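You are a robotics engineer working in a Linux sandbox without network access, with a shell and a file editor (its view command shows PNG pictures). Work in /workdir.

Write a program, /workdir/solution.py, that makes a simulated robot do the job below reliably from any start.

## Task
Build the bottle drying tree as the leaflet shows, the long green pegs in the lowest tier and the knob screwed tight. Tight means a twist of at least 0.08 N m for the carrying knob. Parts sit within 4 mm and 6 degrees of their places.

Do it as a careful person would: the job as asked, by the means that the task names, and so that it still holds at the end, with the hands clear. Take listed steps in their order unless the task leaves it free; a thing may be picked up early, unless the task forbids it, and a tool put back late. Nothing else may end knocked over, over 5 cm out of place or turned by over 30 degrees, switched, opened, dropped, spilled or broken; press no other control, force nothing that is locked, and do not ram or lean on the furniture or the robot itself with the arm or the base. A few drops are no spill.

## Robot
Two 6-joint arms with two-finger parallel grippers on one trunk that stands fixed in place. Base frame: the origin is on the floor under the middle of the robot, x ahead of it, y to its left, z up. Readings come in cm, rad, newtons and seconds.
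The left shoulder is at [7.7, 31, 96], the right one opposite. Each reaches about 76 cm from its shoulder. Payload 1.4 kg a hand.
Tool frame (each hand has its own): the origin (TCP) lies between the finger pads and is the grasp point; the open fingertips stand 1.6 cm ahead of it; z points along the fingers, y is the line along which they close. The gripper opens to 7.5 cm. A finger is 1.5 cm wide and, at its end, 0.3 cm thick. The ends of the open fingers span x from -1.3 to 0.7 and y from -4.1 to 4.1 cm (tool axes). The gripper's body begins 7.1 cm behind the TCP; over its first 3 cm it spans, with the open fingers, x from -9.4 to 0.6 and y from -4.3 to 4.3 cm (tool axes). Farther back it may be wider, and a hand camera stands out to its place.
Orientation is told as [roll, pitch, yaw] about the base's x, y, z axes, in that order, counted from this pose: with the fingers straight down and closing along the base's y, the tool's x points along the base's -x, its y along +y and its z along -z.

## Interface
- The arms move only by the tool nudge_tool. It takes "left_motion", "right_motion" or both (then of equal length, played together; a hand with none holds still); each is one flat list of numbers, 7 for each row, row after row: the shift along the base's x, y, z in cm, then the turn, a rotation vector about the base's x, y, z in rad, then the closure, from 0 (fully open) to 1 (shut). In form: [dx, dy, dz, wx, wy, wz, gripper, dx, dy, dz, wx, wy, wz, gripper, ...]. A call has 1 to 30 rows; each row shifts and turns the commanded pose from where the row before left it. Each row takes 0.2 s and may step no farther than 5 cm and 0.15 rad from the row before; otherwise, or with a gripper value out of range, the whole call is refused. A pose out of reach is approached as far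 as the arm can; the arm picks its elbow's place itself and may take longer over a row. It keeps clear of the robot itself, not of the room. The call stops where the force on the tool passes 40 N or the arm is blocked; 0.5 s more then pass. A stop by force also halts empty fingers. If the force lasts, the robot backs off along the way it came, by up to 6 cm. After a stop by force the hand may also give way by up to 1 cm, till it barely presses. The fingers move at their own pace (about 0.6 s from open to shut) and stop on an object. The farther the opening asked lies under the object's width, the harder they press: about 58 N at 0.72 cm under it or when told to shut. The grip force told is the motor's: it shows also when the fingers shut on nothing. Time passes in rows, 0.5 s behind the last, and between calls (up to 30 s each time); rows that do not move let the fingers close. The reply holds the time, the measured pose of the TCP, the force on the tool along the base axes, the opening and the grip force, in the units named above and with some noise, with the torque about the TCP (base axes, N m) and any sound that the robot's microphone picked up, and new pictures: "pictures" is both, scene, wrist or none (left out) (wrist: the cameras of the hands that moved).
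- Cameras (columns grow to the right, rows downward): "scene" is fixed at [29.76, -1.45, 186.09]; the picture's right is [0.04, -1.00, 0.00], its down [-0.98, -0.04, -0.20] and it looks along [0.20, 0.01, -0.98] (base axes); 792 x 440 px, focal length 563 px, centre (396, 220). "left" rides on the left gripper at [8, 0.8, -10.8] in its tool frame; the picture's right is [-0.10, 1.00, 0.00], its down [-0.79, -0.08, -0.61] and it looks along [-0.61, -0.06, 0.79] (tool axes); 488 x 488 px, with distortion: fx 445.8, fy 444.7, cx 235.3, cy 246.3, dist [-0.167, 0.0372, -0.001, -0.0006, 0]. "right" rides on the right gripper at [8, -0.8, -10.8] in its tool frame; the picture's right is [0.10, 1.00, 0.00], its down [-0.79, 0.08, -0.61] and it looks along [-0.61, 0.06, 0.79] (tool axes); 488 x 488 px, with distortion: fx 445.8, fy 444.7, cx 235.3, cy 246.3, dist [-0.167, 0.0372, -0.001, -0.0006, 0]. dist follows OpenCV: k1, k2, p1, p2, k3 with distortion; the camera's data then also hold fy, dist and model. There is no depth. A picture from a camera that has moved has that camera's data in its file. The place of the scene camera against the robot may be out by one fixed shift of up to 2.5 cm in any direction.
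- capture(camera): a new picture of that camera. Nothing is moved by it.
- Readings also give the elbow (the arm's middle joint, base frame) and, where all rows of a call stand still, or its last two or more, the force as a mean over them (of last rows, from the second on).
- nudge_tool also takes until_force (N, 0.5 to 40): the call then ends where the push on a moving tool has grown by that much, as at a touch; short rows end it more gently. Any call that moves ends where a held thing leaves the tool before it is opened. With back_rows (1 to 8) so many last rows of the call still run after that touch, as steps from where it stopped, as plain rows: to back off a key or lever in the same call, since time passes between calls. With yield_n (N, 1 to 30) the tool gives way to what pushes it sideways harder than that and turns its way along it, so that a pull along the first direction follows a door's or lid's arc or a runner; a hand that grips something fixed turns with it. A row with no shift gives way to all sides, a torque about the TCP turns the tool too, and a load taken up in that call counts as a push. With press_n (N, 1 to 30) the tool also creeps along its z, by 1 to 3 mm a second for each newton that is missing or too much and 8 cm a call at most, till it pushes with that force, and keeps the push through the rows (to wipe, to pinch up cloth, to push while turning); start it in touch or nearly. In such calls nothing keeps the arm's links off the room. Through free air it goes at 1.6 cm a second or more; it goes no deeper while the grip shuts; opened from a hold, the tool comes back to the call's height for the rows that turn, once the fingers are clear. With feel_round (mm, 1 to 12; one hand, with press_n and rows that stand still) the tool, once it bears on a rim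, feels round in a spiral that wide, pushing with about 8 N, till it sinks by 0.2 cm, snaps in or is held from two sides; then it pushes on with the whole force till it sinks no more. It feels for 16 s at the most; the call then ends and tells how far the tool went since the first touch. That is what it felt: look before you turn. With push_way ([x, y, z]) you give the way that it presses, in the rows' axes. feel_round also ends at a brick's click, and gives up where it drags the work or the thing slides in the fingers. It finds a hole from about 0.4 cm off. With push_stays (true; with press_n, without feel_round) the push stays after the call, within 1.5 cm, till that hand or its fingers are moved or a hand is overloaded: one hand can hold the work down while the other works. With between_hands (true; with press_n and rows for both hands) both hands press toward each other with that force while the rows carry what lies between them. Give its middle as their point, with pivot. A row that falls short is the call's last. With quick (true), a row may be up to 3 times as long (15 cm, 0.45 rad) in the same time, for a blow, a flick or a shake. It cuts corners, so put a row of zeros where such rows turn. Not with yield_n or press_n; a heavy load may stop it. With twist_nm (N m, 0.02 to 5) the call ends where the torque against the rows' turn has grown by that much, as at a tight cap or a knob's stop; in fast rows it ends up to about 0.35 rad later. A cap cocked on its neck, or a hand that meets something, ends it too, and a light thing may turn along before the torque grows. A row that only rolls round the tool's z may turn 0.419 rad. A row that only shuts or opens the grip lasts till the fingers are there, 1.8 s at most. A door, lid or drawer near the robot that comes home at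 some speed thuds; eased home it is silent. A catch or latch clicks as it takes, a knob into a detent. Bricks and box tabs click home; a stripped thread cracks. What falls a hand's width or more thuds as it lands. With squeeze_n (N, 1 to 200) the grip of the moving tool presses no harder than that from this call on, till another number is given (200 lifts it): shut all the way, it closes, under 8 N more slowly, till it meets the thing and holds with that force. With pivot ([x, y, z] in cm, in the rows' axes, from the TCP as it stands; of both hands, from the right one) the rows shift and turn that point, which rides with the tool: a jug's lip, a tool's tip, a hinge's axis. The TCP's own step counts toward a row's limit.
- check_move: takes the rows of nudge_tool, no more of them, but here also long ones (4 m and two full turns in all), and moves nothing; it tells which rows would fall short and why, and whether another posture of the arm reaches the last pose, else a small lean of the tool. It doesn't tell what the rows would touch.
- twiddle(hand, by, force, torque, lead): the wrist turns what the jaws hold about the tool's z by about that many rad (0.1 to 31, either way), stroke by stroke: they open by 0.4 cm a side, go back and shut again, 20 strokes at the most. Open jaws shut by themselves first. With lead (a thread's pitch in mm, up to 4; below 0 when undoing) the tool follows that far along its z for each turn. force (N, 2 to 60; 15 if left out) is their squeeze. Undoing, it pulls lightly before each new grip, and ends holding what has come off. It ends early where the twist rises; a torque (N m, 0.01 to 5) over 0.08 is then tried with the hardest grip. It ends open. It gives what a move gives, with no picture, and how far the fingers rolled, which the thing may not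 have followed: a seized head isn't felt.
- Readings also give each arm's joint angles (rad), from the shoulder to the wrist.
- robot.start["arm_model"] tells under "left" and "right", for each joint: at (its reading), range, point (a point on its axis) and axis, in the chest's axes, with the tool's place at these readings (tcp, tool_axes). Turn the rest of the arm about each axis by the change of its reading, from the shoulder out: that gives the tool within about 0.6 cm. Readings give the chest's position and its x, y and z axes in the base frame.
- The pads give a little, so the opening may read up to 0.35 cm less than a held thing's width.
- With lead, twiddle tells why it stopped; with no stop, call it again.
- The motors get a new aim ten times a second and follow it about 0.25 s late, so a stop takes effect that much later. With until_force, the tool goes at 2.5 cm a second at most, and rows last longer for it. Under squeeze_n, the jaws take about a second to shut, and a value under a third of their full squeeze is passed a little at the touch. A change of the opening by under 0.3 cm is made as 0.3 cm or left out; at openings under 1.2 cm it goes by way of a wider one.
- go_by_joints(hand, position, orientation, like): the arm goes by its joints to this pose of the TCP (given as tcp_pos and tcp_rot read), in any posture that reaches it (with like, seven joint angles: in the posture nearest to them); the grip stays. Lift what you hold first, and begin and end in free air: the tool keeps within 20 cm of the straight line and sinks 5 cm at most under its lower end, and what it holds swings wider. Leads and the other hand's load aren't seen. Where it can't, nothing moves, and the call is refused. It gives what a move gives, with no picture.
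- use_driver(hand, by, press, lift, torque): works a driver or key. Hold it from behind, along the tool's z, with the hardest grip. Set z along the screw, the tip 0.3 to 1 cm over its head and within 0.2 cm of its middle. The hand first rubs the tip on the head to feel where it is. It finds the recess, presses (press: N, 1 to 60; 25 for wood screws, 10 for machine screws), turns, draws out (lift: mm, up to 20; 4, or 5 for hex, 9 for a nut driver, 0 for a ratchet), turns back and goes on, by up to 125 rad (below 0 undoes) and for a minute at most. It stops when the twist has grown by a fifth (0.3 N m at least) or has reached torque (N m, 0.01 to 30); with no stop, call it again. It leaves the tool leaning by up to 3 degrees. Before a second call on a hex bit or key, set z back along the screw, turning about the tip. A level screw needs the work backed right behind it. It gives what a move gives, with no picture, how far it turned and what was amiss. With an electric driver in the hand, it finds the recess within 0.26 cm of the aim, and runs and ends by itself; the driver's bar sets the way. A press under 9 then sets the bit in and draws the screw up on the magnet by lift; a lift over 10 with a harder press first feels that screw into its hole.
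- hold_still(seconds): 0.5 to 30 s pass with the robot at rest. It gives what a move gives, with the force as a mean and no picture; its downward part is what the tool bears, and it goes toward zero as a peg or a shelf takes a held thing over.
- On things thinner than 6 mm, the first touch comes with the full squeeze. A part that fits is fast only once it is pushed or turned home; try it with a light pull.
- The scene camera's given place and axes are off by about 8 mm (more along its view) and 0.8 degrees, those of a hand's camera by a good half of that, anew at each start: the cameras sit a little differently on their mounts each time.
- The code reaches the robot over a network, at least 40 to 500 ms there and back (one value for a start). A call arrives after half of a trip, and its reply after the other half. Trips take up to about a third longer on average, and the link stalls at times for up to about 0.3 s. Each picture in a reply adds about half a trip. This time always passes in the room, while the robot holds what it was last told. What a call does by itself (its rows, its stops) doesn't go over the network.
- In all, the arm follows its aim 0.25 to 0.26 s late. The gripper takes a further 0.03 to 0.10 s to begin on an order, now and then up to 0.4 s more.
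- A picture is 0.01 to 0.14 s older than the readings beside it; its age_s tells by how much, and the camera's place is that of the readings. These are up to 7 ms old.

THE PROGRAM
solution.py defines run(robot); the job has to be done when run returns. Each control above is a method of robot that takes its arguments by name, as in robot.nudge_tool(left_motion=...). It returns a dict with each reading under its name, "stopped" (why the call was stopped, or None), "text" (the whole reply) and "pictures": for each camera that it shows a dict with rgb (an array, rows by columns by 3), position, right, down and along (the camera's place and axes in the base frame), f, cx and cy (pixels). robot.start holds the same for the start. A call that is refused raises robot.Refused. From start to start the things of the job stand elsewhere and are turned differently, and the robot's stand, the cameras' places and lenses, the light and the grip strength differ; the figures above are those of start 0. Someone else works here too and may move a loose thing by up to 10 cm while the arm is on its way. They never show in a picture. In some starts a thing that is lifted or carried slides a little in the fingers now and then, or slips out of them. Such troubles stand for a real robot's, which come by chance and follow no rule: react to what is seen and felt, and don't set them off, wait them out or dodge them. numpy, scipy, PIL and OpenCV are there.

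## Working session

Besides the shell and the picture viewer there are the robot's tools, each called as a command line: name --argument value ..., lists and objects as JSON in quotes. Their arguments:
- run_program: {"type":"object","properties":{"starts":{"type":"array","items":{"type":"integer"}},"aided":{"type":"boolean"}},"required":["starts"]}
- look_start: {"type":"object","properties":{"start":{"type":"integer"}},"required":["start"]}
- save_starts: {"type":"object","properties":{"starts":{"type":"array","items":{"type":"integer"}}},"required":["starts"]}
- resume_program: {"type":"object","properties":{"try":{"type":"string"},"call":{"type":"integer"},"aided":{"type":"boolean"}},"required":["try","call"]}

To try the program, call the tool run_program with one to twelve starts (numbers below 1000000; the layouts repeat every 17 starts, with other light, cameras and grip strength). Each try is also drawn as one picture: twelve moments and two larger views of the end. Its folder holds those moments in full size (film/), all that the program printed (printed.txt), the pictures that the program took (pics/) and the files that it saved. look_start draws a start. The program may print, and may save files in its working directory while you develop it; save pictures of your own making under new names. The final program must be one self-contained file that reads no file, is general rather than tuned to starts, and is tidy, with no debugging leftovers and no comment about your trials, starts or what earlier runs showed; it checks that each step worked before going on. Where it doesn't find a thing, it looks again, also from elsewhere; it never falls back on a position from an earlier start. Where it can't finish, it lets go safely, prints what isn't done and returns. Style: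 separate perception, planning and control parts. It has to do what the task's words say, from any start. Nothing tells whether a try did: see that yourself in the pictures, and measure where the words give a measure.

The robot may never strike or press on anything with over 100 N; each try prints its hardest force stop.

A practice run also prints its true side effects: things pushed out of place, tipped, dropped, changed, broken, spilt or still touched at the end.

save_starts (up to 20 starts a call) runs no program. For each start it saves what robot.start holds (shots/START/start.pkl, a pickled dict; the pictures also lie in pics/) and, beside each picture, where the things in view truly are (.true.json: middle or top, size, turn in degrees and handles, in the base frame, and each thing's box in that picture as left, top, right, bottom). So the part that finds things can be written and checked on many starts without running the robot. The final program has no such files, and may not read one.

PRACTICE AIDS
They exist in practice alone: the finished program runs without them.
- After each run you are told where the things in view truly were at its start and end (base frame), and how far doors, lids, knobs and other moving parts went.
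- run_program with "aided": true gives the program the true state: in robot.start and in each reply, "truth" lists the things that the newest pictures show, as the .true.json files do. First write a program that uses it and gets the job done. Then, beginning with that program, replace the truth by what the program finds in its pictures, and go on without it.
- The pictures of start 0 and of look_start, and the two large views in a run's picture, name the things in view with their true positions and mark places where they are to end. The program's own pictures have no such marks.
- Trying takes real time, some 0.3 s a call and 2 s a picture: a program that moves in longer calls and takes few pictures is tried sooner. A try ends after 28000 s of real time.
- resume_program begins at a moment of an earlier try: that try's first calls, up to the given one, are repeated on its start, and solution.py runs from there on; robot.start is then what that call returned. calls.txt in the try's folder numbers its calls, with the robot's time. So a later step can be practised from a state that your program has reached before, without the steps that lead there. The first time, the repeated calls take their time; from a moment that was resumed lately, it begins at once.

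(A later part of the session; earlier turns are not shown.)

```bash
cd /workdir && cat src/f_stock.py src/g_planning.py
```

```text
# =============================================================================
# Perception 3: taking stock of the kit
# =============================================================================

Stances = collections.namedtuple("Stances", "poses spread reach least_share")


def standing(symmetry, count):
    return Stances(spins(2 * np.pi / symmetry, count), spread_of(4.0, 0.01, 0.002, 0.15 if count > 1 else 0.001), 92.0, 0.6)


def fallen(kind, tilt):
    if kind in PEG_LENGTHS:
        return Stances(spins(np.pi, 24) @ shift(0.9 * EZ) @ tipped(kind, tilt), spread_of(4.0, 1.5, 0.15, 0.1), 77.0, 0.4)
    return Stances(spins(2 * np.pi, 24 if tilt < 180 else 1) @ tipped(kind, tilt), spread_of(4.0, 0.7, 0.12, 0.15), 92.0, 0.4)


STANCES = {"bare dish": [standing(1, 1)], "dish": [standing(1, 1)], "rack": [standing(2, 15)], "bare tier": [standing(4, 6)],
           "tier": [standing(4, 6), fallen("tier", 116), fallen("tier", 58)],
           "top tier": [standing(4, 6), fallen("top tier", 116), fallen("top tier", 58)],
           "knob": [standing(1, 1), fallen("knob", 180), fallen("knob", 90), fallen("knob", 62)],
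           "green": [fallen("green", 90)], "white": [fallen("white", 90)]}
PLUG_TURNS = np.arange(30) * QUARTER / 30
SURE = 1.3


class Stock:
    """Finds the parts, and gathers from close views what tells them apart."""

    def __init__(self, world):
        self.world, self.evidence, self.overseen = world, {}, set()
        self.finds, self.mistakes = {}, []

    def survey(self, sight):
        """Measures all the known parts but the pegs; the big ones first."""
        if self.world.dish.placed:
            measure_tree([sight])
        for part in sorted(self.world.parts, key=lambda part: -part.shape.girth):
            if part.kind not in ("peg", *PEG_LENGTHS):
                sight.sees(part)

    def check(self, sight):
        """Measures what stands on the table in the scene camera's picture, and gives up what has gone from its place in it."""
        for part in sorted(self.world.on(self.world.table), key=lambda part: -part.shape.girth):
            if part.kind not in PEG_LENGTHS and sight.sees(part):
                self.overseen.add(part)
            elif part in self.overseen and sight.misses(part):
                self.overseen.remove(part)
                part.lose()

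    # ----- finding -----

    def gather(self, sight):
        """Searches a picture for the parts whose places are not known. What it finds is still to be confirmed."""
        absent = set()
        for part in self.world.lost():
            if part.kind == "dish" and not self.world.tiers():
                part.kind = "bare dish"
                del self.evidence[part]
            if part.kind not in absent and not self._find(sight, part):
                absent.add(part.kind)

    def _find(self, sight, part):
        last, best = part.local, (SURE, None)
        for put, sighted, least_share in list(self._guesses(sight, part)):
            put()
            fit = sight.fit(part, sighted)
            if fit.sound and fit.share > least_share:
                mistaken = sum(np.linalg.norm(part.middle() - place) < 2.5 for kind, place in self.mistakes if kind == part.kind)
                best = max(best, (self.sureness(fit, part) - 0.15 * mistaken, put, sighted), key=lambda guess: guess[0])
        if best[1] is None:
            part.attach(None, last, 0.0)
            return False
        best[1]()
        _log("ADOPT", DEV["calls"], _name(part), round(best[0], 2), part.middle(), part.pose()[:3, 2], part.seat is not None)
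        sight.measure(part, best[2])
        self.finds[part] = part.middle()
        return True

    def _guesses(self, sight, part):
        """Where a lost part may be: (what puts it there, whether that came from the picture, how much must be in sight)."""
        world = self.world
        for holder, seat in self._open_seats(part):
            spread = spread_of(0.05, 0.7 if part.kind == "knob" else 0.15, 0.07 if holder.kind == "rack" else 0.02, 0.03)
            yield functools.partial(part.settle, holder, seat, spread), False, 0.3
        for stances in STANCES[part.kind][:None if world.area else 1]:
            for frame in sight.search(part.shape, stances.poses, stances.reach):
                if part.kind == "dish":
                    frame = frame @ spin(EZ * heading(part.local))
                elif part.kind == "rack" and abs(wrap(heading(frame) - heading(part.local))) > QUARTER:
                    frame = frame @ spin(EZ * np.pi)
                yield functools.partial(self._lay, part, frame, stances.spread), True, stances.least_share

    def _open_seats(self, part):
        world = self.world
        tiers = world.tiers() if world.dish.placed else []
        if part.kind in PEG_LENGTHS:
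            holders = world.of_kind("rack") + (tiers[:1] if part.kind == "green" else tiers[1:])
            return [(holder, seat) for holder in holders for seat in world.free_seats(holder)]
        if world.dish.placed and part.kind == STACK[len(tiers)]:
            return [(tiers[-1], TIER_SEAT) if tiers else (world.dish, DISH_SEAT)]
        return []

    def _lay(self, part, frame, spread):
        """Takes a part to rest at a pose on the table, or in the dish if that is there."""
        world, holder, middle = self.world, self.world.table, part.shape.core.mean(0)
        if world.area and part is not world.dish and world.dish.placed:
            if np.linalg.norm((carry(frame, middle) - world.dish.local[:3, 3])[:2]) < DISH_RADIUS - 1.0:
                holder, frame = world.dish, shift(DISH_FLOOR * EZ) @ inv(world.dish.local) @ frame
        part.attach(holder, frame, 0.0)
        part.loosen(spread, middle)

    def sureness(self, fit, part):
        return fit.sureness(part.shape.colour == "red" and part.parent in self.world.kit)

    def confirms(self, sight, part):
        return sight.sees(part) and (part not in self.finds or self.sureness(sight.fits[part], part) > SURE - 0.15)

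    def reject(self, part):
        """Gives up a part that is not what, or not where, it was taken to be."""
        self.mistakes.append((part.kind, self.finds.pop(part, part.middle())))
        if part.kind.startswith("bare") or not self.world.area:
            for each in [part, *self.world.on(part)]:
                self.evidence.pop(each, None)
        part.lose()

    # ----- telling apart -----

    def note(self, sight):
        """Adds up the signs of the plug's turn on the dish, of plug or stud on a tier, and of the pegs' colours."""
        for part, fit in sight.fits.items():
            weight = min(1.0, 30 / np.linalg.norm(fit.frame[:3, 3])) ** 2
            if fit.sound and part.kind == "bare dish":
                self._add(part, weight * sight.agreements(part, "plug", [DISH_SEAT @ spin(EZ * a) for a in PLUG_TURNS]))
            elif fit.sound and part.kind == "bare tier":
                self._add(part, weight * np.r_[[sight.agreements(part, kind, [TIER_SEAT])[0] for kind in ("stud", "plug")]])
            elif fit.sound and part.kind == "rack":
                for peg in self.world.on(part):
                    points = carry(fit.frame @ peg.local, SHAPES["green"].core[6:])
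                    shown = sight.view.shows(points)
                    green = sight.view.sample(sight.view.colour("green"), sight.view.project(points))
                    self._add(peg, np.array([(green * shown).sum(), shown.sum()]))

    def _add(self, part, signs):
        self.evidence[part] = self.evidence.get(part, 0) + signs

    def conclude(self):
        """Names the parts by the signs, once all have been seen."""
        world, evidence = self.world, self.evidence
        for dish in world.of_kind("bare dish"):
            dish.kind, dish.local = "dish", dish.local @ spin(EZ * wrap(PLUG_TURNS[evidence[dish].argmax()], QUARTER))
            dish.loosen(spread_of(0.0, 0.0, 0.0, 0.05))
        if world.area:
            return
        tiers = sorted(world.of_kind("bare tier"), key=lambda tier: evidence[tier][0] / (evidence[tier].sum() + 1e-9))
        for tier, kind in zip(tiers, STACK):
            tier.kind = kind
        pegs = sorted(world.of_kind("peg"), key=lambda peg: -evidence[peg][0] / (evidence[peg][1] + 1e-9))
        for rank, peg in enumerate(pegs):
            peg.kind = "green" if rank < 4 else "white"
        places = np.array([part.local[:2, 3] for part in world.on(world.table)])
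        world.area = places.min(0), places.max(0)


# =============================================================================
# Planning 1: clearance, routes and viewpoints
# =============================================================================

PARKED = np.array([-0.7, 0.0, 1.5, 1.3, QUARTER, 0.0])
LADEN = np.array([-0.4, 0.3, 1.2, 1.3, QUARTER, 0.0])
ROUTE_MARGIN, ARMS_APART = 2.5, 3.0
JOINT_REACH = np.array([60.0, 65.0, 45.0, 28.0, 20.0, 15.0])


def balls_of(solids):
    """Balls that stand in for a part's solids."""
    rows = []
    for frame, half in zip(solids.frames, solids.halves):
        end = frame[:3, 2] * max(half[2] - 0.6 * half[0], 0.0)
        rows.append(ball_row(frame[:3, 3] - end, frame[:3, 3] + end, half[0], int(2 * half[2] / max(half[0], 1.0)) + 1))
    return np.vstack(rows)


class Room:
    """The free room of one arm, with the fingers open so far and with what they hold."""

    def __init__(self, world, arm, opening, without=(), loaded=True):
        self.arm, load = arm, world.held_by(arm)
        other = next(each for each in world.arms.values() if each is not arm)
        self.obstacles = world.solids([load, *without]) + world.furniture() + other.solids().grown(ARMS_APART)
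        finger = FINGER_BALLS + [0.0, opening / 2, 0.0, 0.0]
        self.balls = dict(LINK_BALLS)
        self.balls[5] = np.vstack([finger, finger * [1, -1, 1, 1], PALM_BALLS,
                                   [*carry(arm.camera.local, -1.4 * EZ), 1.8]])
        if load is not None and loaded:
            self.balls[5] = np.r_[self.balls[5], balls_of(load.shape.solids.moved(load.local))]
        self.radii = np.concatenate([balls[:, 3] for balls in self.balls.values()])

    def slack(self, postures):
        """How far the postures stay from the ends of the joints' ranges and from a straight elbow or wrist."""
        chain, offset = self.arm.chain, self.arm.errors[Arm.OFFSET]
        low = np.maximum(chain.low + np.maximum(offset, 0) + 0.05, [-1.3, -0.9, 0.52, -9.0, 0.3, -9.0])
        high = np.minimum(chain.high + np.minimum(offset, 0) - 0.05, [1.6, 9.0, 2.75, 9.0, np.pi - 0.3, 9.0])
        return np.minimum(postures - low, high - postures).min(-1)

    def clearance(self, postures):
        links = self.arm.base() @ np.array(self.arm.chain.links(postures))
        centres = np.concatenate([self.balls[k][:, :3] @ links[k, :, :3, :3].swapaxes(1, 2) + links[k, :, None, :3, 3]
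                                  for k in self.balls], 1)
        hand = len(self.balls[5])
        upper = (centres[:, -hand:] - links[1, :, None, :3, 3]) @ links[1, :, :3, :3]
        upper[..., 2] -= np.clip(upper[..., 2], -8.0, UPPER_ARM)
        own = np.linalg.norm(upper, axis=2) - self.radii[-hand:] - 5.0
        return np.minimum(self.obstacles.clearance(centres, self.radii).min(1), own.min(1))

    def costs(self, tools, least):
        """For runs of tool poses (n x k x 4 x 4): how awkward each run is; infinite where it can't be made."""
        postures = self.arm.solve(tools)
        slack, last = self.slack(postures).min(1), postures[:, -1]
        gaps = np.where(slack > 0, np.inf, -np.inf)
        for stage in (postures[:, -1:], postures[:, :-1]):
            fine = gaps > least
            if stage[fine].size:
                gaps[fine] = np.minimum(gaps[fine], self.clearance(stage[fine].reshape(-1, 6)).reshape(fine.sum(), -1).min(1))
        ease = 0.5 * (last[:, 4] - QUARTER) ** 2 + 0.15 * last[:, 5] ** 2 + 4.0 * np.maximum(last[:, 0] - 0.85, 0)
        tightness = 1.5 * np.exp(-np.maximum(slack, 0) / 0.12) + 2.0 * np.exp(-np.maximum(gaps - least, 0) / 0.6)
        return np.where(gaps > least, ease + tightness, np.inf)

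    def route(self, goal):
        """Postures that lead from where the arm is to the goal, straight in the joints from each to the next."""
        ends = np.array([self.arm.posture(), goal])
        end_gaps = self.clearance(ends)

        def free(a, b):
            between = np.linspace(a, b, int(np.abs(b - a) @ JOINT_REACH / 1.5) + 2)
            away = np.linalg.norm((between[:, None] - ends) * JOINT_REACH, axis=2)
            needed = np.minimum((end_gaps - 0.3 + 0.15 * away).min(1), ROUTE_MARGIN)
            return (self.clearance(between) > needed).all()

        if free(*ends):
            return [goal]
        random, tools = np.random.default_rng(1), self.arm.tool(ends)
        lifted = self.arm.solve(np.array([shift(EZ * up) @ tool @ shift(-EZ * back) for tool in tools
                                          for up in (0.0, 4.0, 9.0, 16.0, 26.0) for back in (0.0, 4.0, 9.0, 16.0) if up + back]))
        for count, width in ((120, 1.0), (400, 1.7)):
            drawn = np.linspace(*ends, count) + width * (random.normal(size=(count, 6)) * [0.25, 0.3, 0.3, 0.3, 0.3, 0.4]
                                                         - [0.0, 0.2, 0.0, 0.0, 0.0, 0.0])
            nodes = np.r_[lifted, drawn, [PARKED]]
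            nodes = nodes[self.slack(nodes) > 0]
            path = shortest_way(np.r_[ends, nodes[self.clearance(nodes) > min(ROUTE_MARGIN, end_gaps.min() + 0.5)]], free)
            if path is not None:
                return list(path)
        return None


def shortest_way(nodes, free):
    """The postures after the first on the shortest way to the second; legs are checked only when they are needed."""
    lengths = np.linalg.norm((nodes[:, None] - nodes) * JOINT_REACH, axis=2)
    lengths, checked = 8.0 + lengths + lengths ** 2 / 200, set()
    for _ in range(len(nodes) * 3):
        before = dijkstra(lengths, indices=1, return_predecessors=True)[1]
        path = [0]
        while path[-1] > 1 or len(path) == 1:
            path.append(before[path[-1]])
        if path[-1] != 1:
            break
        for a, b in zip(path, path[1:]):
            if (a, b) not in checked and not free(nodes[a], nodes[b]):
                lengths[a, b] = lengths[b, a] = np.inf
                break
            checked.add((a, b))
        else:
            return nodes[path[1:]]
    return None


def viewpoints(world, arm, marks, distances, elevations, rolls=(0.0, -0.5, 0.5, -1.0, 1.0)):
    """Postures from which the hand's camera has the marks clear of the fingers, their costs, and the ways to the eye."""
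    mount = arm.camera.local
    ray = mount[:3, :3] @ unit([0.0, -0.27, 1.0])
    azimuth, elevation = (grid.ravel() for grid in np.meshgrid(np.arange(24) * np.pi / 12, np.radians(elevations)))
    way, roll, distance = (grid.ravel() for grid in np.meshgrid(np.arange(len(azimuth)), rolls, distances))
    sights = turns(2, azimuth) @ turns(1, elevation - QUARTER)
    rotations, eyes = sights[way] @ turns(2, roll) @ FINGERS_DOWN @ aligning(ray, EZ), sights[way, :, 2] * distance[:, None]
    tools = poses(rotations, marks.mean(0) + eyes - rotations @ mount[:3, 3])
    costs = Room(world, arm, arm.opening).costs(tools[:, None], ROUTE_MARGIN + 0.5)
    fine = np.isfinite(costs)
    blockers = sum((each.solids() for each in world.arms.values() if each is not arm), world.solids())
    for k in np.unique(way[fine]):
        costs[way == k] += 4 * blockers.hide(marks + 1.2 * sights[k, :, 2], marks.mean(0) + min(distances) * sights[k, :, 2]).mean()
    return arm.solve(tools[fine]), costs[fine], eyes[fine]


def watching_post(world, arm, marks, other_eye):
    """A posture from which the hand's camera sees the marks well, across the other eye's line of sight; or None."""
    postures, costs, eyes = viewpoints(world, arm, marks, (23.0, 28.0, 34.0, 42.0), (10, 20, 30, 40, 50, 65), (0.0, -0.6, 0.6, -1.2, 1.2))
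    costs = costs + 0.06 * np.linalg.norm(eyes, axis=1) + 0.1 * np.abs(postures - arm.posture()).sum(1)
    costs += 1.5 * (unit(eyes) @ unit(other_eye - marks.mean(0))) ** 2
    return postures[costs.argmin()] if len(postures) else None
```

```bash
cd /workdir && cat src/g_planning2.py src/h_control.py
```

```text
# =============================================================================
# Planning 2: grasps, and what to do next
# =============================================================================

TURN_COUNT, STAND_OFF, HOVER, LIFT, EASY = 36, 8.0, 3.0, 4.0, 1.3
WORKPLACE, LONGEST_STROKE = np.array([49.0, 0.0]), np.radians(75)


class Grips:
    """The ways to grip a round stretch of a part: tool poses (slant x turn) in the part's frame, and their costs.

    `slants` holds the slants in degrees for each distance of the grip from the TCP toward the fingertips. A part whose ends
    are alike may be taken `flipped`, and with a `dip` the fingertips go down till they touch what it lies on."""

    def __init__(self, handle, width, opening, best_slant, slants, flipped=np.eye(4), dip=0.0):
        self.handle, self.width, self.opening, self.flipped, self.dip = handle, width, opening, flipped, dip
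        self.central = not handle[:2, 3].any()
        backs, slants = np.array([(back, np.radians(slant)) for back in slants for slant in slants[back]]).T
        rows = poses(turns(1, -slants) @ FINGERS_DOWN, np.zeros(3)) @ poses(np.eye(3), -backs[:, None] * EZ)
        self.tools = handle @ spins(2 * np.pi, TURN_COUNT) @ rows[:, None]
        self.costs = (2.0 * (slants - np.radians(best_slant)) ** 2 + 1.5 * backs)[:, None]


Pick = collections.namedtuple("Pick", "arm part grips costs")
Grasp = collections.namedtuple("Grasp", "cost arm part grips tool")
Fitting = collections.namedtuple("Fitting", "symmetry depth grips other_grips")


def tier_fitting():
    column = shift(EZ * 6.4), 2 * COLUMN_RADIUS, 6.0, 30
    sockets = [Grips(mouth @ shift(-EZ * 0.6), 2 * SOCKET_OUTER, 3.6, 0, {0.0: range(-110, 111, 10)}) for mouth in MOUTHS]
    return Fitting(4, PLUG_HEIGHT, Grips(*column, {0.0: range(15, 76, 5), 0.9: range(55, 77, 3)}),
                   [Grips(*column, {0.0: range(-110, 131, 5), 0.9: range(55, 120, 3)}), *sockets])


def knob_fitting():
    head = shift(EZ * 2.5), 2 * KNOB_RADIUS, 6.3, 35
    return Fitting(TURN_COUNT, STUD_HEIGHT, Grips(*head, {0.0: range(15, 66, 5), 0.9: range(48, 63, 2)}),
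                   [Grips(*head, {0.0: range(-175, 181, 5), 0.9: range(48, 181, 4)})])


def peg_fitting(length):
    across = [*range(-100, -49, 10), *range(50, 101, 10)]
    slants = {0.0: range(-100, 101, 10), 0.85: across, 1.1: across, 1.35: across}
    return Fitting(TURN_COUNT, SOCKET_DEPTH, Grips(shift(EZ * (length - 2.0)), 2 * PEG_RADIUS, 2.8, 8, {0.0: range(-5, 41, 5)}),
                   [Grips(shift(EZ * height), 2 * PEG_RADIUS, 2.3, 20, slants, flipped, 0.45)
                    for height in (length - 2.5, length / 2) for flipped in (np.eye(4), pose(rot(EX * np.pi), EZ * length))])


FITTINGS = {"tier": tier_fitting(), "top tier": tier_fitting(), "knob": knob_fitting(),
            **{kind: peg_fitting(length) for kind, length in PEG_LENGTHS.items()}}
TURNING_GRIPS = Grips(shift(EZ * 6.5), 2 * COLUMN_RADIUS, 5.4, 30, {0.0: range(15, 76, 5)})
SCREWING_GRIPS = Grips(shift(EZ * 2.5), 2 * KNOB_RADIUS, 5.9, 50, {0.0: range(30, 76, 5)})


def runs_to(tools, lift):
    """For each tool pose: the way back along its fingers, the way along the lift, and itself."""
    tools = tools.reshape(-1, 4, 4)
    return np.stack([tools @ shift(-EZ * STAND_OFF * share) for share in (1.0, 0.5)]
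                    + [shift(lift * share) @ tools for share in (1.0, 0.5) if np.any(lift)] + [tools], 1)


def arc(pivot, tools, angle, shares, drift):
    """Where tool poses get to (n x shares x 4 x 4) as they turn about the upright through the pivot, which drifts."""
    return np.stack([shift(pivot + share * drift) @ spin(EZ * angle * share) @ shift(-pivot) @ tools.reshape(-1, 4, 4)
                     for share in shares], 1)


def cheapest(options):
    return min((option for option in options if option and np.isfinite(option[0])), key=lambda option: option[0], default=None)


class Planner:
    """Chooses parts, grasps and places. After setbacks it chooses more loosely, so as not to try the same again."""

    def __init__(self, world):
        self.world, self.setbacks, self.random = world, 0, np.random.default_rng(2)

    def wanted(self):
        """What the leaflet asks for next: the kind of part, what it goes on, and its seats there. None at the end."""
        world, tiers = self.world, self.world.tiers()
        for level, tier in enumerate(tiers):
            if world.free_seats(tier):
                return "white" if level else "green", tier, world.free_seats(tier)
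        if not tiers:
            return STACK[0], world.dish, [DISH_SEAT]
        return None if any(part.kind == "knob" for part in world.tree()) else (STACK[len(tiers)], tiers[-1], [TIER_SEAT])

    # ----- grasps -----

    def _costs(self, arm, grips, frame, without, lift, least=0.25, slants=slice(None)):
        """For each grasp, the cost of having it on a part at the frame, with the ways in and out."""
        costs, room = np.full(grips.tools.shape[:2], np.inf), Room(self.world, arm, grips.opening, without, loaded=False)
        costs[slants] = room.costs(runs_to(frame @ grips.tools[slants], lift), least).reshape(-1, TURN_COUNT)
        return costs

    def _grasp(self, arm, part, grips, costs):
        costs = costs + grips.costs + 0.3 * self.setbacks * self.random.random(costs.shape)
        return Grasp(costs.min(), arm, part, grips, grips.flipped @ grips.tools[np.unravel_index(costs.argmin(), costs.shape)])

    def picks(self, parts, anyhow=False):
        """How the arms can take the parts: by the usual grips, or anyhow."""
        least = 0.25 - 0.1 * self.setbacks * anyhow
        picks = [Pick(arm, part, grips, self._costs(arm, grips, shift(grips.dip * EZ) @ part.pose() @ grips.flipped, [part], LIFT * EZ, least))
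                 for arm in self.world.arms.values() for part in parts
                 for grips in (FITTINGS[part.kind].other_grips if anyhow else [FITTINGS[part.kind].grips])]
        return [pick for pick in picks if np.isfinite(pick.costs).any()]

    def transfer(self, picks, base, seats):
        """The grasp that most easily gets a part into one of the seats, or None."""
        groups, grasps = collections.defaultdict(list), []
        for pick in picks:
            groups[pick.arm, pick.grips] += [pick] if pick.grips.central else []
        for (arm, grips), group in groups.items():
            for seat in seats if group else ():
                symmetry, depth = FITTINGS[group[0].part.kind][:2]
                frame, slants = base.pose() @ seat, np.isfinite([pick.costs for pick in group]).any((0, 2))
                costs = self._costs(arm, grips, frame, [], frame[:3, 2] * (depth + HOVER), slants=slants)
                costs = np.min([np.roll(costs, roll, 1) for roll in range(0, TURN_COUNT, TURN_COUNT // symmetry)], 0)
                grasps += [self._grasp(arm, pick.part, grips, pick.costs + costs - 0.05 * len(group)) for pick in group]
        return cheapest(grasps)

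    def seating(self, part, grips, base, seats):
        """Of the seats, and the turns in which the held part fits them, the easiest; None if none can be reached."""
        symmetry, depth = FITTINGS[part.kind][:2]
        room, options = Room(self.world, part.parent, grips.opening, loaded=False), []
        for seat in seats:
            ways = seat @ spins(2 * np.pi, symmetry)
            costs = room.costs(runs_to(base.pose() @ ways @ inv(part.local), (base.pose() @ seat)[:3, 2] * (depth + HOVER)), 0.0)
            options.append((costs.min(), ways[costs.argmin()]))
        return cheapest(options) and cheapest(options)[1]

    # ----- bringing things within easy reach -----

    @staticmethod
    def _stances(part, held, lying):
        """Poses in which to let go of a held part, and their costs: upright or leaning so little that it rights itself,
        or lying with its foot toward the robot."""
        if lying:
            rests = tipped(part.kind, 116 if "tier" in part.kind else 90) @ spins(2 * np.pi, min(FITTINGS[part.kind].symmetry, 12))
            stances = poses(turns(2, np.radians([-40, -20, 0, 20, 40])), np.zeros(3))[:, None] @ rests
            return stances.reshape(-1, 4, 4), 0.0
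        leans, steeper = np.radians([0.0, 8.0, 15.0]), unit(cross(held[2, :3], -EZ))
        stances = spins(2 * np.pi, 24)[:, None] @ np.array([part.shape.resting(rot(steeper * lean)) for lean in leans])
        return stances.reshape(-1, 4, 4), np.tile(12 * leans, 24)

    def spot(self, arm, part, held, grips, lying):
        """A free place at which the arm can put a part down and take it again: (cost, pose), or None."""
        world, (low, high), table = self.world, self.world.area, self.world.table.pose()
        places = np.array([(x, y, 0.0) for x in np.arange(low[0], high[0] + 1, 2.5) for y in np.arange(low[1] - 6, high[1] + 7, 2.5)])
        size = 7.0 if lying else 0.65 * part.shape.girth
        gaps = world.solids([part]).clearance(carry(table, places) + 2 * EZ, np.array(size), 6.0)
        away = np.linalg.norm((places - arm.chain.root)[:, :2], axis=1)
        costs = (0.1 * (away - 52.0)) ** 2 - 0.2 * gaps + 0.02 * np.linalg.norm((places - part.pose()[:3, 3])[:, :2], axis=1)
        fine = (gaps > 2.0) & (np.linalg.norm(places[:, :2] - WORKPLACE, axis=1) > DISH_RADIUS + 8.0)
        room, (stances, extra) = Room(world, arm, grips.opening, [part], loaded=False), self._stances(part, held, lying)
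        options, usual = [], FITTINGS[part.kind].grips
        for index in sorted(np.flatnonzero(fine), key=costs.__getitem__)[:30]:
            frames = table @ shift(places[index]) @ stances
            awkward = room.costs(runs_to(shift(grips.dip * EZ) @ frames @ inv(held), LIFT * EZ), 0.25) + extra
            if np.isfinite(awkward.min()):
                frame = frames[awkward.argmin()]
                again = 0.0 if lying else (self._costs(arm, usual, table @ righted(inv(table) @ frame), [part], LIFT * EZ) + usual.costs).min()
                options.append((costs[index] + 0.5 * awkward.min() + again, frame))
                if len(options) > 5:
                    break
        return cheapest(options)

    def fetching(self, picks):
        """The grasp with which a part is best stood in a handier place or, if it has fallen over, laid there; or None."""
        grasps = [self._grasp(arm, part, grips, np.where(np.arange(len(costs))[:, None] == slant, costs, np.inf))
                  for arm, part, grips, costs in picks for slant in np.flatnonzero(np.isfinite(costs).any(1))]
        for lying in (False, True):
            suited = [grasp for grasp in grasps if (grasp.part.pose()[2, 2] < 0.9 if lying else
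                                                    grasp.part.kind not in PEG_LENGTHS and grasp.tool[2, 2] < 0.1)]
            for grasp in sorted(suited, key=lambda grasp: grasp.cost)[:24]:
                if self.spot(grasp.arm, grasp.part, inv(grasp.tool), grasp.grips, lying):
                    return grasp
        return None

    def salvage(self):
        """The grasp with which a stray part is best taken to the tree, a rack or a free place; or None."""
        world, wanted, picks = self.world, self.wanted(), self.picks(self.world.strays(), anyhow=True)
        pegs = [pick for pick in picks if pick.part.kind in PEG_LENGTHS]
        grasps = [self.transfer(pegs, rack, world.free_seats(rack)) for rack in world.of_kind("rack")]
        grasps.append(wanted and self.transfer([pick for pick in picks if pick.part.kind == wanted[0]], *wanted[1:]))
        return cheapest(grasps) or self.fetching(picks)

    # ----- moving the tree -----

    def way_home(self):
        """The free, straight shift that brings the tree nearest to where both arms work well."""
        dish = self.world.dish
        here = dish.pose()[:3, 3]
        others = self.world.solids([part for part in self.world.parts if part.rests_on(dish)])
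        goals = np.array([(*(WORKPLACE + [x, y]), here[2]) for x in np.arange(0.0, 16.0) for y in np.arange(-9.0, 10.0)] + [here])
        rim = DISH_RADIUS * spins(2 * np.pi, 48)[:, :3, 0] + DISH_RIM * EZ
        gaps = others.clearance(np.linspace(here, goals, 9)[:, :, None] + rim, np.zeros(1)).min(2)
        fine = (gaps >= min(gaps[0, 0], 2.5) - 0.1).all(0) & (goals[:, 0] > min(self.world.area[0][0] + 2.0, here[0] - 0.1))
        costs = np.linalg.norm(goals[:, :2] - WORKPLACE, axis=1) + 0.3 * np.linalg.norm(goals - here, axis=1)
        return goals[np.where(fine, costs, np.inf).argmin()] - here

    def turn_for(self, choose, present):
        """The turn of the tree after which `choose` gives the easiest grasp; 0 if none is much better than the present one."""
        dish, options = self.world.dish, [present and (present.cost - 1.0, 0.0), (1e3, 0.0)]
        for angle in np.radians([30, -30, 45, -45, 60, -60, 90, -90, 120, -120, 150, -150, 180]):
            with dish.supposed(dish.local @ spin(EZ * angle)):
                then = choose()
            options.append(then and (then.cost + 0.3 * abs(angle), angle))
            if abs(angle) > 0.7 and cheapest(options)[0] < 0.3 * abs(angle) + 0.5:
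                break
        return cheapest(options)[1]

    def turning(self, angle, drift):
        """The grasp on the uppermost tier that serves best to turn and shift the tree so, or None."""
        world, dish, tier, grips = self.world, self.world.dish, self.world.tiers()[-1], TURNING_GRIPS
        frame, tree, grasps = tier.pose(), [part for part in world.parts if part.rests_on(dish)], []
        for arm in world.arms.values():
            costs = self._costs(arm, grips, frame, [tier], np.zeros(3))
            with dish.supposed(shift(drift) @ dish.local @ spin(EZ * angle)):
                costs += self._costs(arm, grips, tier.pose(), [tier], np.zeros(3))
            fine = np.isfinite(costs)
            if fine.any():
                runs = arc(frame[:3, 3], frame @ grips.tools[fine], angle, np.linspace(0, 1, 13)[1:-1], drift)
                costs[fine] += Room(world, arm, grips.width, tree).costs(runs, 0.8)
            grasps.append(self._grasp(arm, tier, grips, costs))
        return cheapest(grasps)

    # ----- screwing -----

    def free_turn(self, arm, pivot, tool, without):
        """How far the tool can turn clockwise about the upright through the pivot."""
        angles = np.arange(1, 22) * np.radians(5)
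        room = Room(self.world, arm, SCREWING_GRIPS.opening, without, loaded=False)
        fine = room.costs(runs_to(arc(pivot, tool, -1.0, angles, np.zeros(3)), np.zeros(3)), 0.25) < 1.5 * EASY
        return np.r_[0.0, angles][np.cumprod(fine).sum()]

    def stroke(self, knob):
        """The grasp that has the knob in view and turns it well, however the pegs stand, and how far; or None."""
        world, grips, frame, options = self.world, SCREWING_GRIPS, knob.pose(), []
        marks, blockers = carry(frame, knob.shape.points[::7] + 0.2 * EZ), world.solids([knob])
        for arm in world.arms.values():
            costs = np.zeros(grips.tools.shape[:2])
            for angle in np.arange(4) * QUARTER / 4:
                with world.dish.supposed(world.dish.local @ spin(EZ * angle)):
                    costs = np.maximum(costs, self._costs(arm, grips, frame, [knob], np.zeros(3)))
            ring = np.array([np.roll(costs, steps, 1) for steps in range(int(LONGEST_STROKE * TURN_COUNT / (2 * np.pi)) + 2)])
            ring = np.where(np.cumprod(ring < 1.5 * EASY, 0), ring, 4.0)
            costs = np.where(ring[3] < 4.0, ring.mean(0), np.inf)
            fine = np.isfinite(costs)
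            costs[fine] += [3.0 * blockers.hide(marks, eye).mean() for eye in (frame @ grips.tools[fine] @ arm.camera.local)[:, :3, 3]]
            options.append(self._grasp(arm, knob, grips, costs))
        grasp = cheapest(options)
        return grasp and (grasp, min(self.free_turn(grasp.arm, frame[:3, 3], frame @ grasp.tool, [knob]) - 0.05, LONGEST_STROKE))


# =============================================================================
# Control 1: moving soft joints exactly, in spite of their friction
# =============================================================================

FULL_SQUEEZE = 200


class Trouble(Exception):
    """A step that did not work out, and the parts that may not be where they were taken to be."""

    def __init__(self, message, *parts):
        super().__init__(message)
        self.parts = parts


def eased(rows):
    """Shares of a way that takes about so many rows, gentle at both ends."""
    shares = np.linspace(0, 1, int(1.15 * rows) + 3)[1:]
    return 0.5 * shares + 0.25 * (1 - np.cos(np.pi * shares))


class Friction:
    """How far the aim of each joint has to lead the joint for it to move: a bias, and a band to either side."""

    def __init__(self, chain):
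        self.chain = chain
        self.state = np.zeros((6, 2))
        self.cov = np.tile(np.diag([0.005, 0.003]) ** 2, (6, 1, 1))

    def band(self, q):
        load = np.abs(self.chain.gravity(q))
        usual = np.array([5.0, 3.0, 3.0, 6.0, 10.0, 9.0]) + np.array([0.0, 1.1, 1.4, 4.0, 5.0, 0.0]) * load
        return np.maximum(usual * 1e-3 + self.state[:, 1], 0.001)

    def lead(self, q, ways):
        return self.state[:, 0] + ways * self.band(q)

    def learn(self, q, lead, ways, travel):
        """Takes in the leads at which the joints that were driven have come to rest."""
        self.cov += np.diag([0.003, 0.0015]) ** 2 * min(travel, 1.5)
        surprise = np.clip(lead - self.lead(q, ways), -0.012, 0.012)
        for k in np.flatnonzero(ways):
            row = np.array([1.0, ways[k]])
            gain = self.cov[k] @ row / (row @ self.cov[k] @ row + 0.003 ** 2)
            self.state[k] += gain * surprise[k]
            self.cov[k] -= np.outer(gain, row @ self.cov[k])


class Hand:
    """Drives one arm along true postures."""

    ROW_SHIFT, ROW_TURN, CALL_ROWS = 4.5, 0.14, 30
    ASTRAY = np.repeat([2.0, 0.07], 3)

    def __init__(self, rig, arm):
        self.rig, self.arm, self.side = rig, arm, arm.side
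        self.aim = arm.chain.tool(arm.reading)
        self.friction = Friction(arm.chain)
        self.closure, self.squeeze, self.grips, self.unsure = 0.0, FULL_SQUEEZE, None, False

    def lead(self):
        return self.arm.chain.solve(self.aim) - self.arm.reading

    def play(self, aims, **options):
        """Sends the aim through the given poses."""
        rows, here = [], self.aim
        for aim in aims:
            step = gap(aim, here)
            count = int(max(np.linalg.norm(step[:3]) / self.ROW_SHIFT, np.linalg.norm(step[3:]) / self.ROW_TURN)) + 1
            rows += [step / count] * count
            here = aim
        for first in range(0, len(rows), self.CALL_ROWS):
            batch = rows[first:first + self.CALL_ROWS]
            motion = [float(value) for row in batch for value in (*row, self.closure)]
            reply = self.rig.call("nudge_tool", **{self.side + "_motion": motion}, **options)
            if reply["stopped"] or "out of reach" in reply["text"]:
                self.aim, self.unsure = self.arm.chain.tool(self.arm.reading), not reply["stopped"]
                raise Trouble(f"the {self.side} arm didn't get there: {reply['stopped'] or 'out of reach'}")
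            for row in batch:
                self.aim = stepped(self.aim, row)

    def follow(self, postures, free=True):
        """Goes through postures that lie a row apart. `free` says that nothing is touched, so friction can be learnt."""
        arm = self.arm
        start, here, lead, drive = arm.reading, arm.posture(), self.lead(), arm.drive
        aims, runs = [], np.zeros(6)
        for posture in postures:
            ways = np.sign(posture - here) * (np.abs(posture - here) > 2e-5)
            turning = np.abs(np.where(ways != 0, self.friction.lead(here, ways), lead) - lead) > 0.008
            if turning.any() and np.abs(posture - here) @ JOINT_REACH < 3.0:
                aims.append(arm.reading_for(here, drive) + np.where(turning, self.friction.lead(here, 0.8 * ways), lead))
            runs = np.where(ways * runs < 0, 0.0, runs) + posture - here
            drive = np.where(ways != 0, ways, drive)
            lead = np.where(ways != 0, self.friction.lead(posture, ways), lead)
            aims.append(arm.reading_for(posture, drive) + lead)
            here = posture
        arm.drive = drive
        self.play(arm.chain.tool(np.array(aims + aims[-1:])))
        ways = np.sign(runs) * (np.abs(runs) > 0.015)
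        usual = np.where(ways != 0, self.friction.lead(arm.reading, ways), self.lead())
        _lead(self, ways, usual, free)
        if free and (self.unsure or np.linalg.norm(gap(self.aim, arm.chain.tool(arm.reading + usual)) / self.ASTRAY) > 1):
            self.aim, self.unsure = arm.chain.tool(arm.reading + usual), not ways.all()
        elif free:
            self.friction.learn(arm.reading, self.lead(), ways, np.linalg.norm(arm.reading - start))

    def travel(self, route, pace=4.0):
        """Goes straight in the joints from posture to posture."""
        postures, here = [], self.arm.posture()
        for there in route:
            shares = eased(np.linalg.norm((there - here) * JOINT_REACH) / pace)
            postures += [here + share * (there - here) for share in shares] + [there]
            here = there
        self.follow(postures[:-1])

    def glide(self, goal, pace=1.0, free=True):
        """Takes the tool straight to the goal."""
        start = self.arm.pose()
        step = gap(goal, start)
        shares = eased(max(np.linalg.norm(step[:3]), 15 * np.linalg.norm(step[3:])) / pace)
        self.follow(self.arm.solve(np.array([stepped(start, step * share) for share in shares])), free)

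    def run_up(self, start, goal):
        """Comes to the goal from a start close by, with every joint under way, which repeats better than a small step."""
        first, last = self.arm.solve(start), self.arm.solve(goal)
        more = np.sign(last - first) * np.maximum(self.friction.band(last) - np.abs(last - first), 0)
        left = np.array([1.0, 1.0, 1.0, 0.75, 0.52, 0.33, 0.18, 0.08, 0.02, 0.0])[:, None]
        self.follow(last + left * (first - last) - left ** 3 * more, free=False)

    def open_to(self, opening, squeeze=FULL_SQUEEZE):
        """Sets the fingers and returns the width at which they have come to rest."""
        self.closure = float(np.clip(1 - opening / FULL_OPENING, 0, 1))
        options = {"squeeze_n": squeeze} if opening == 0 and squeeze != self.squeeze else {}
        self.squeeze = options.get("squeeze_n", self.squeeze)
        self.play([self.aim] * 3, **options)
        return self.arm.opening

    def holds_fast(self):
        """Whether the fingers stand as wide as the stretch that they were shut on."""
        return -0.5 < self.arm.opening - self.grips.width < 0.3

    def twist(self):
        """The torque about the upright that the tool bears, in N m."""
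        return self.rig.reply[self.side + "_ft_torque"][2]


class Rig:
    """The robot's controls and cameras, with every reading passed on to the world."""

    def __init__(self, robot, world):
        self.robot, self.world, self.reply = robot, world, robot.start
        self.hands = {side: Hand(self, arm) for side, arm in world.arms.items()}

    def _ask(self, control, **arguments):
        try:
            return getattr(self.robot, control)(**arguments)
        except self.robot.Refused as refusal:
            raise Trouble(f"{control} was refused: {refusal}") from refusal

    def call(self, control, **arguments):
        self.reply = self._ask(control, **arguments)
        for arm in self.world.arms.values():
            arm.take(self.reply)
        return self.reply

    def sight(self, name):
        picture = self._ask("capture", camera=name)["pictures"][name]
        if name == "scene":
            return Sight(self.world, self.world.scene_camera, picture)
        self.world.arms[name].take_camera(picture)
        return Sight(self.world, self.world.arms[name].camera, picture)
```

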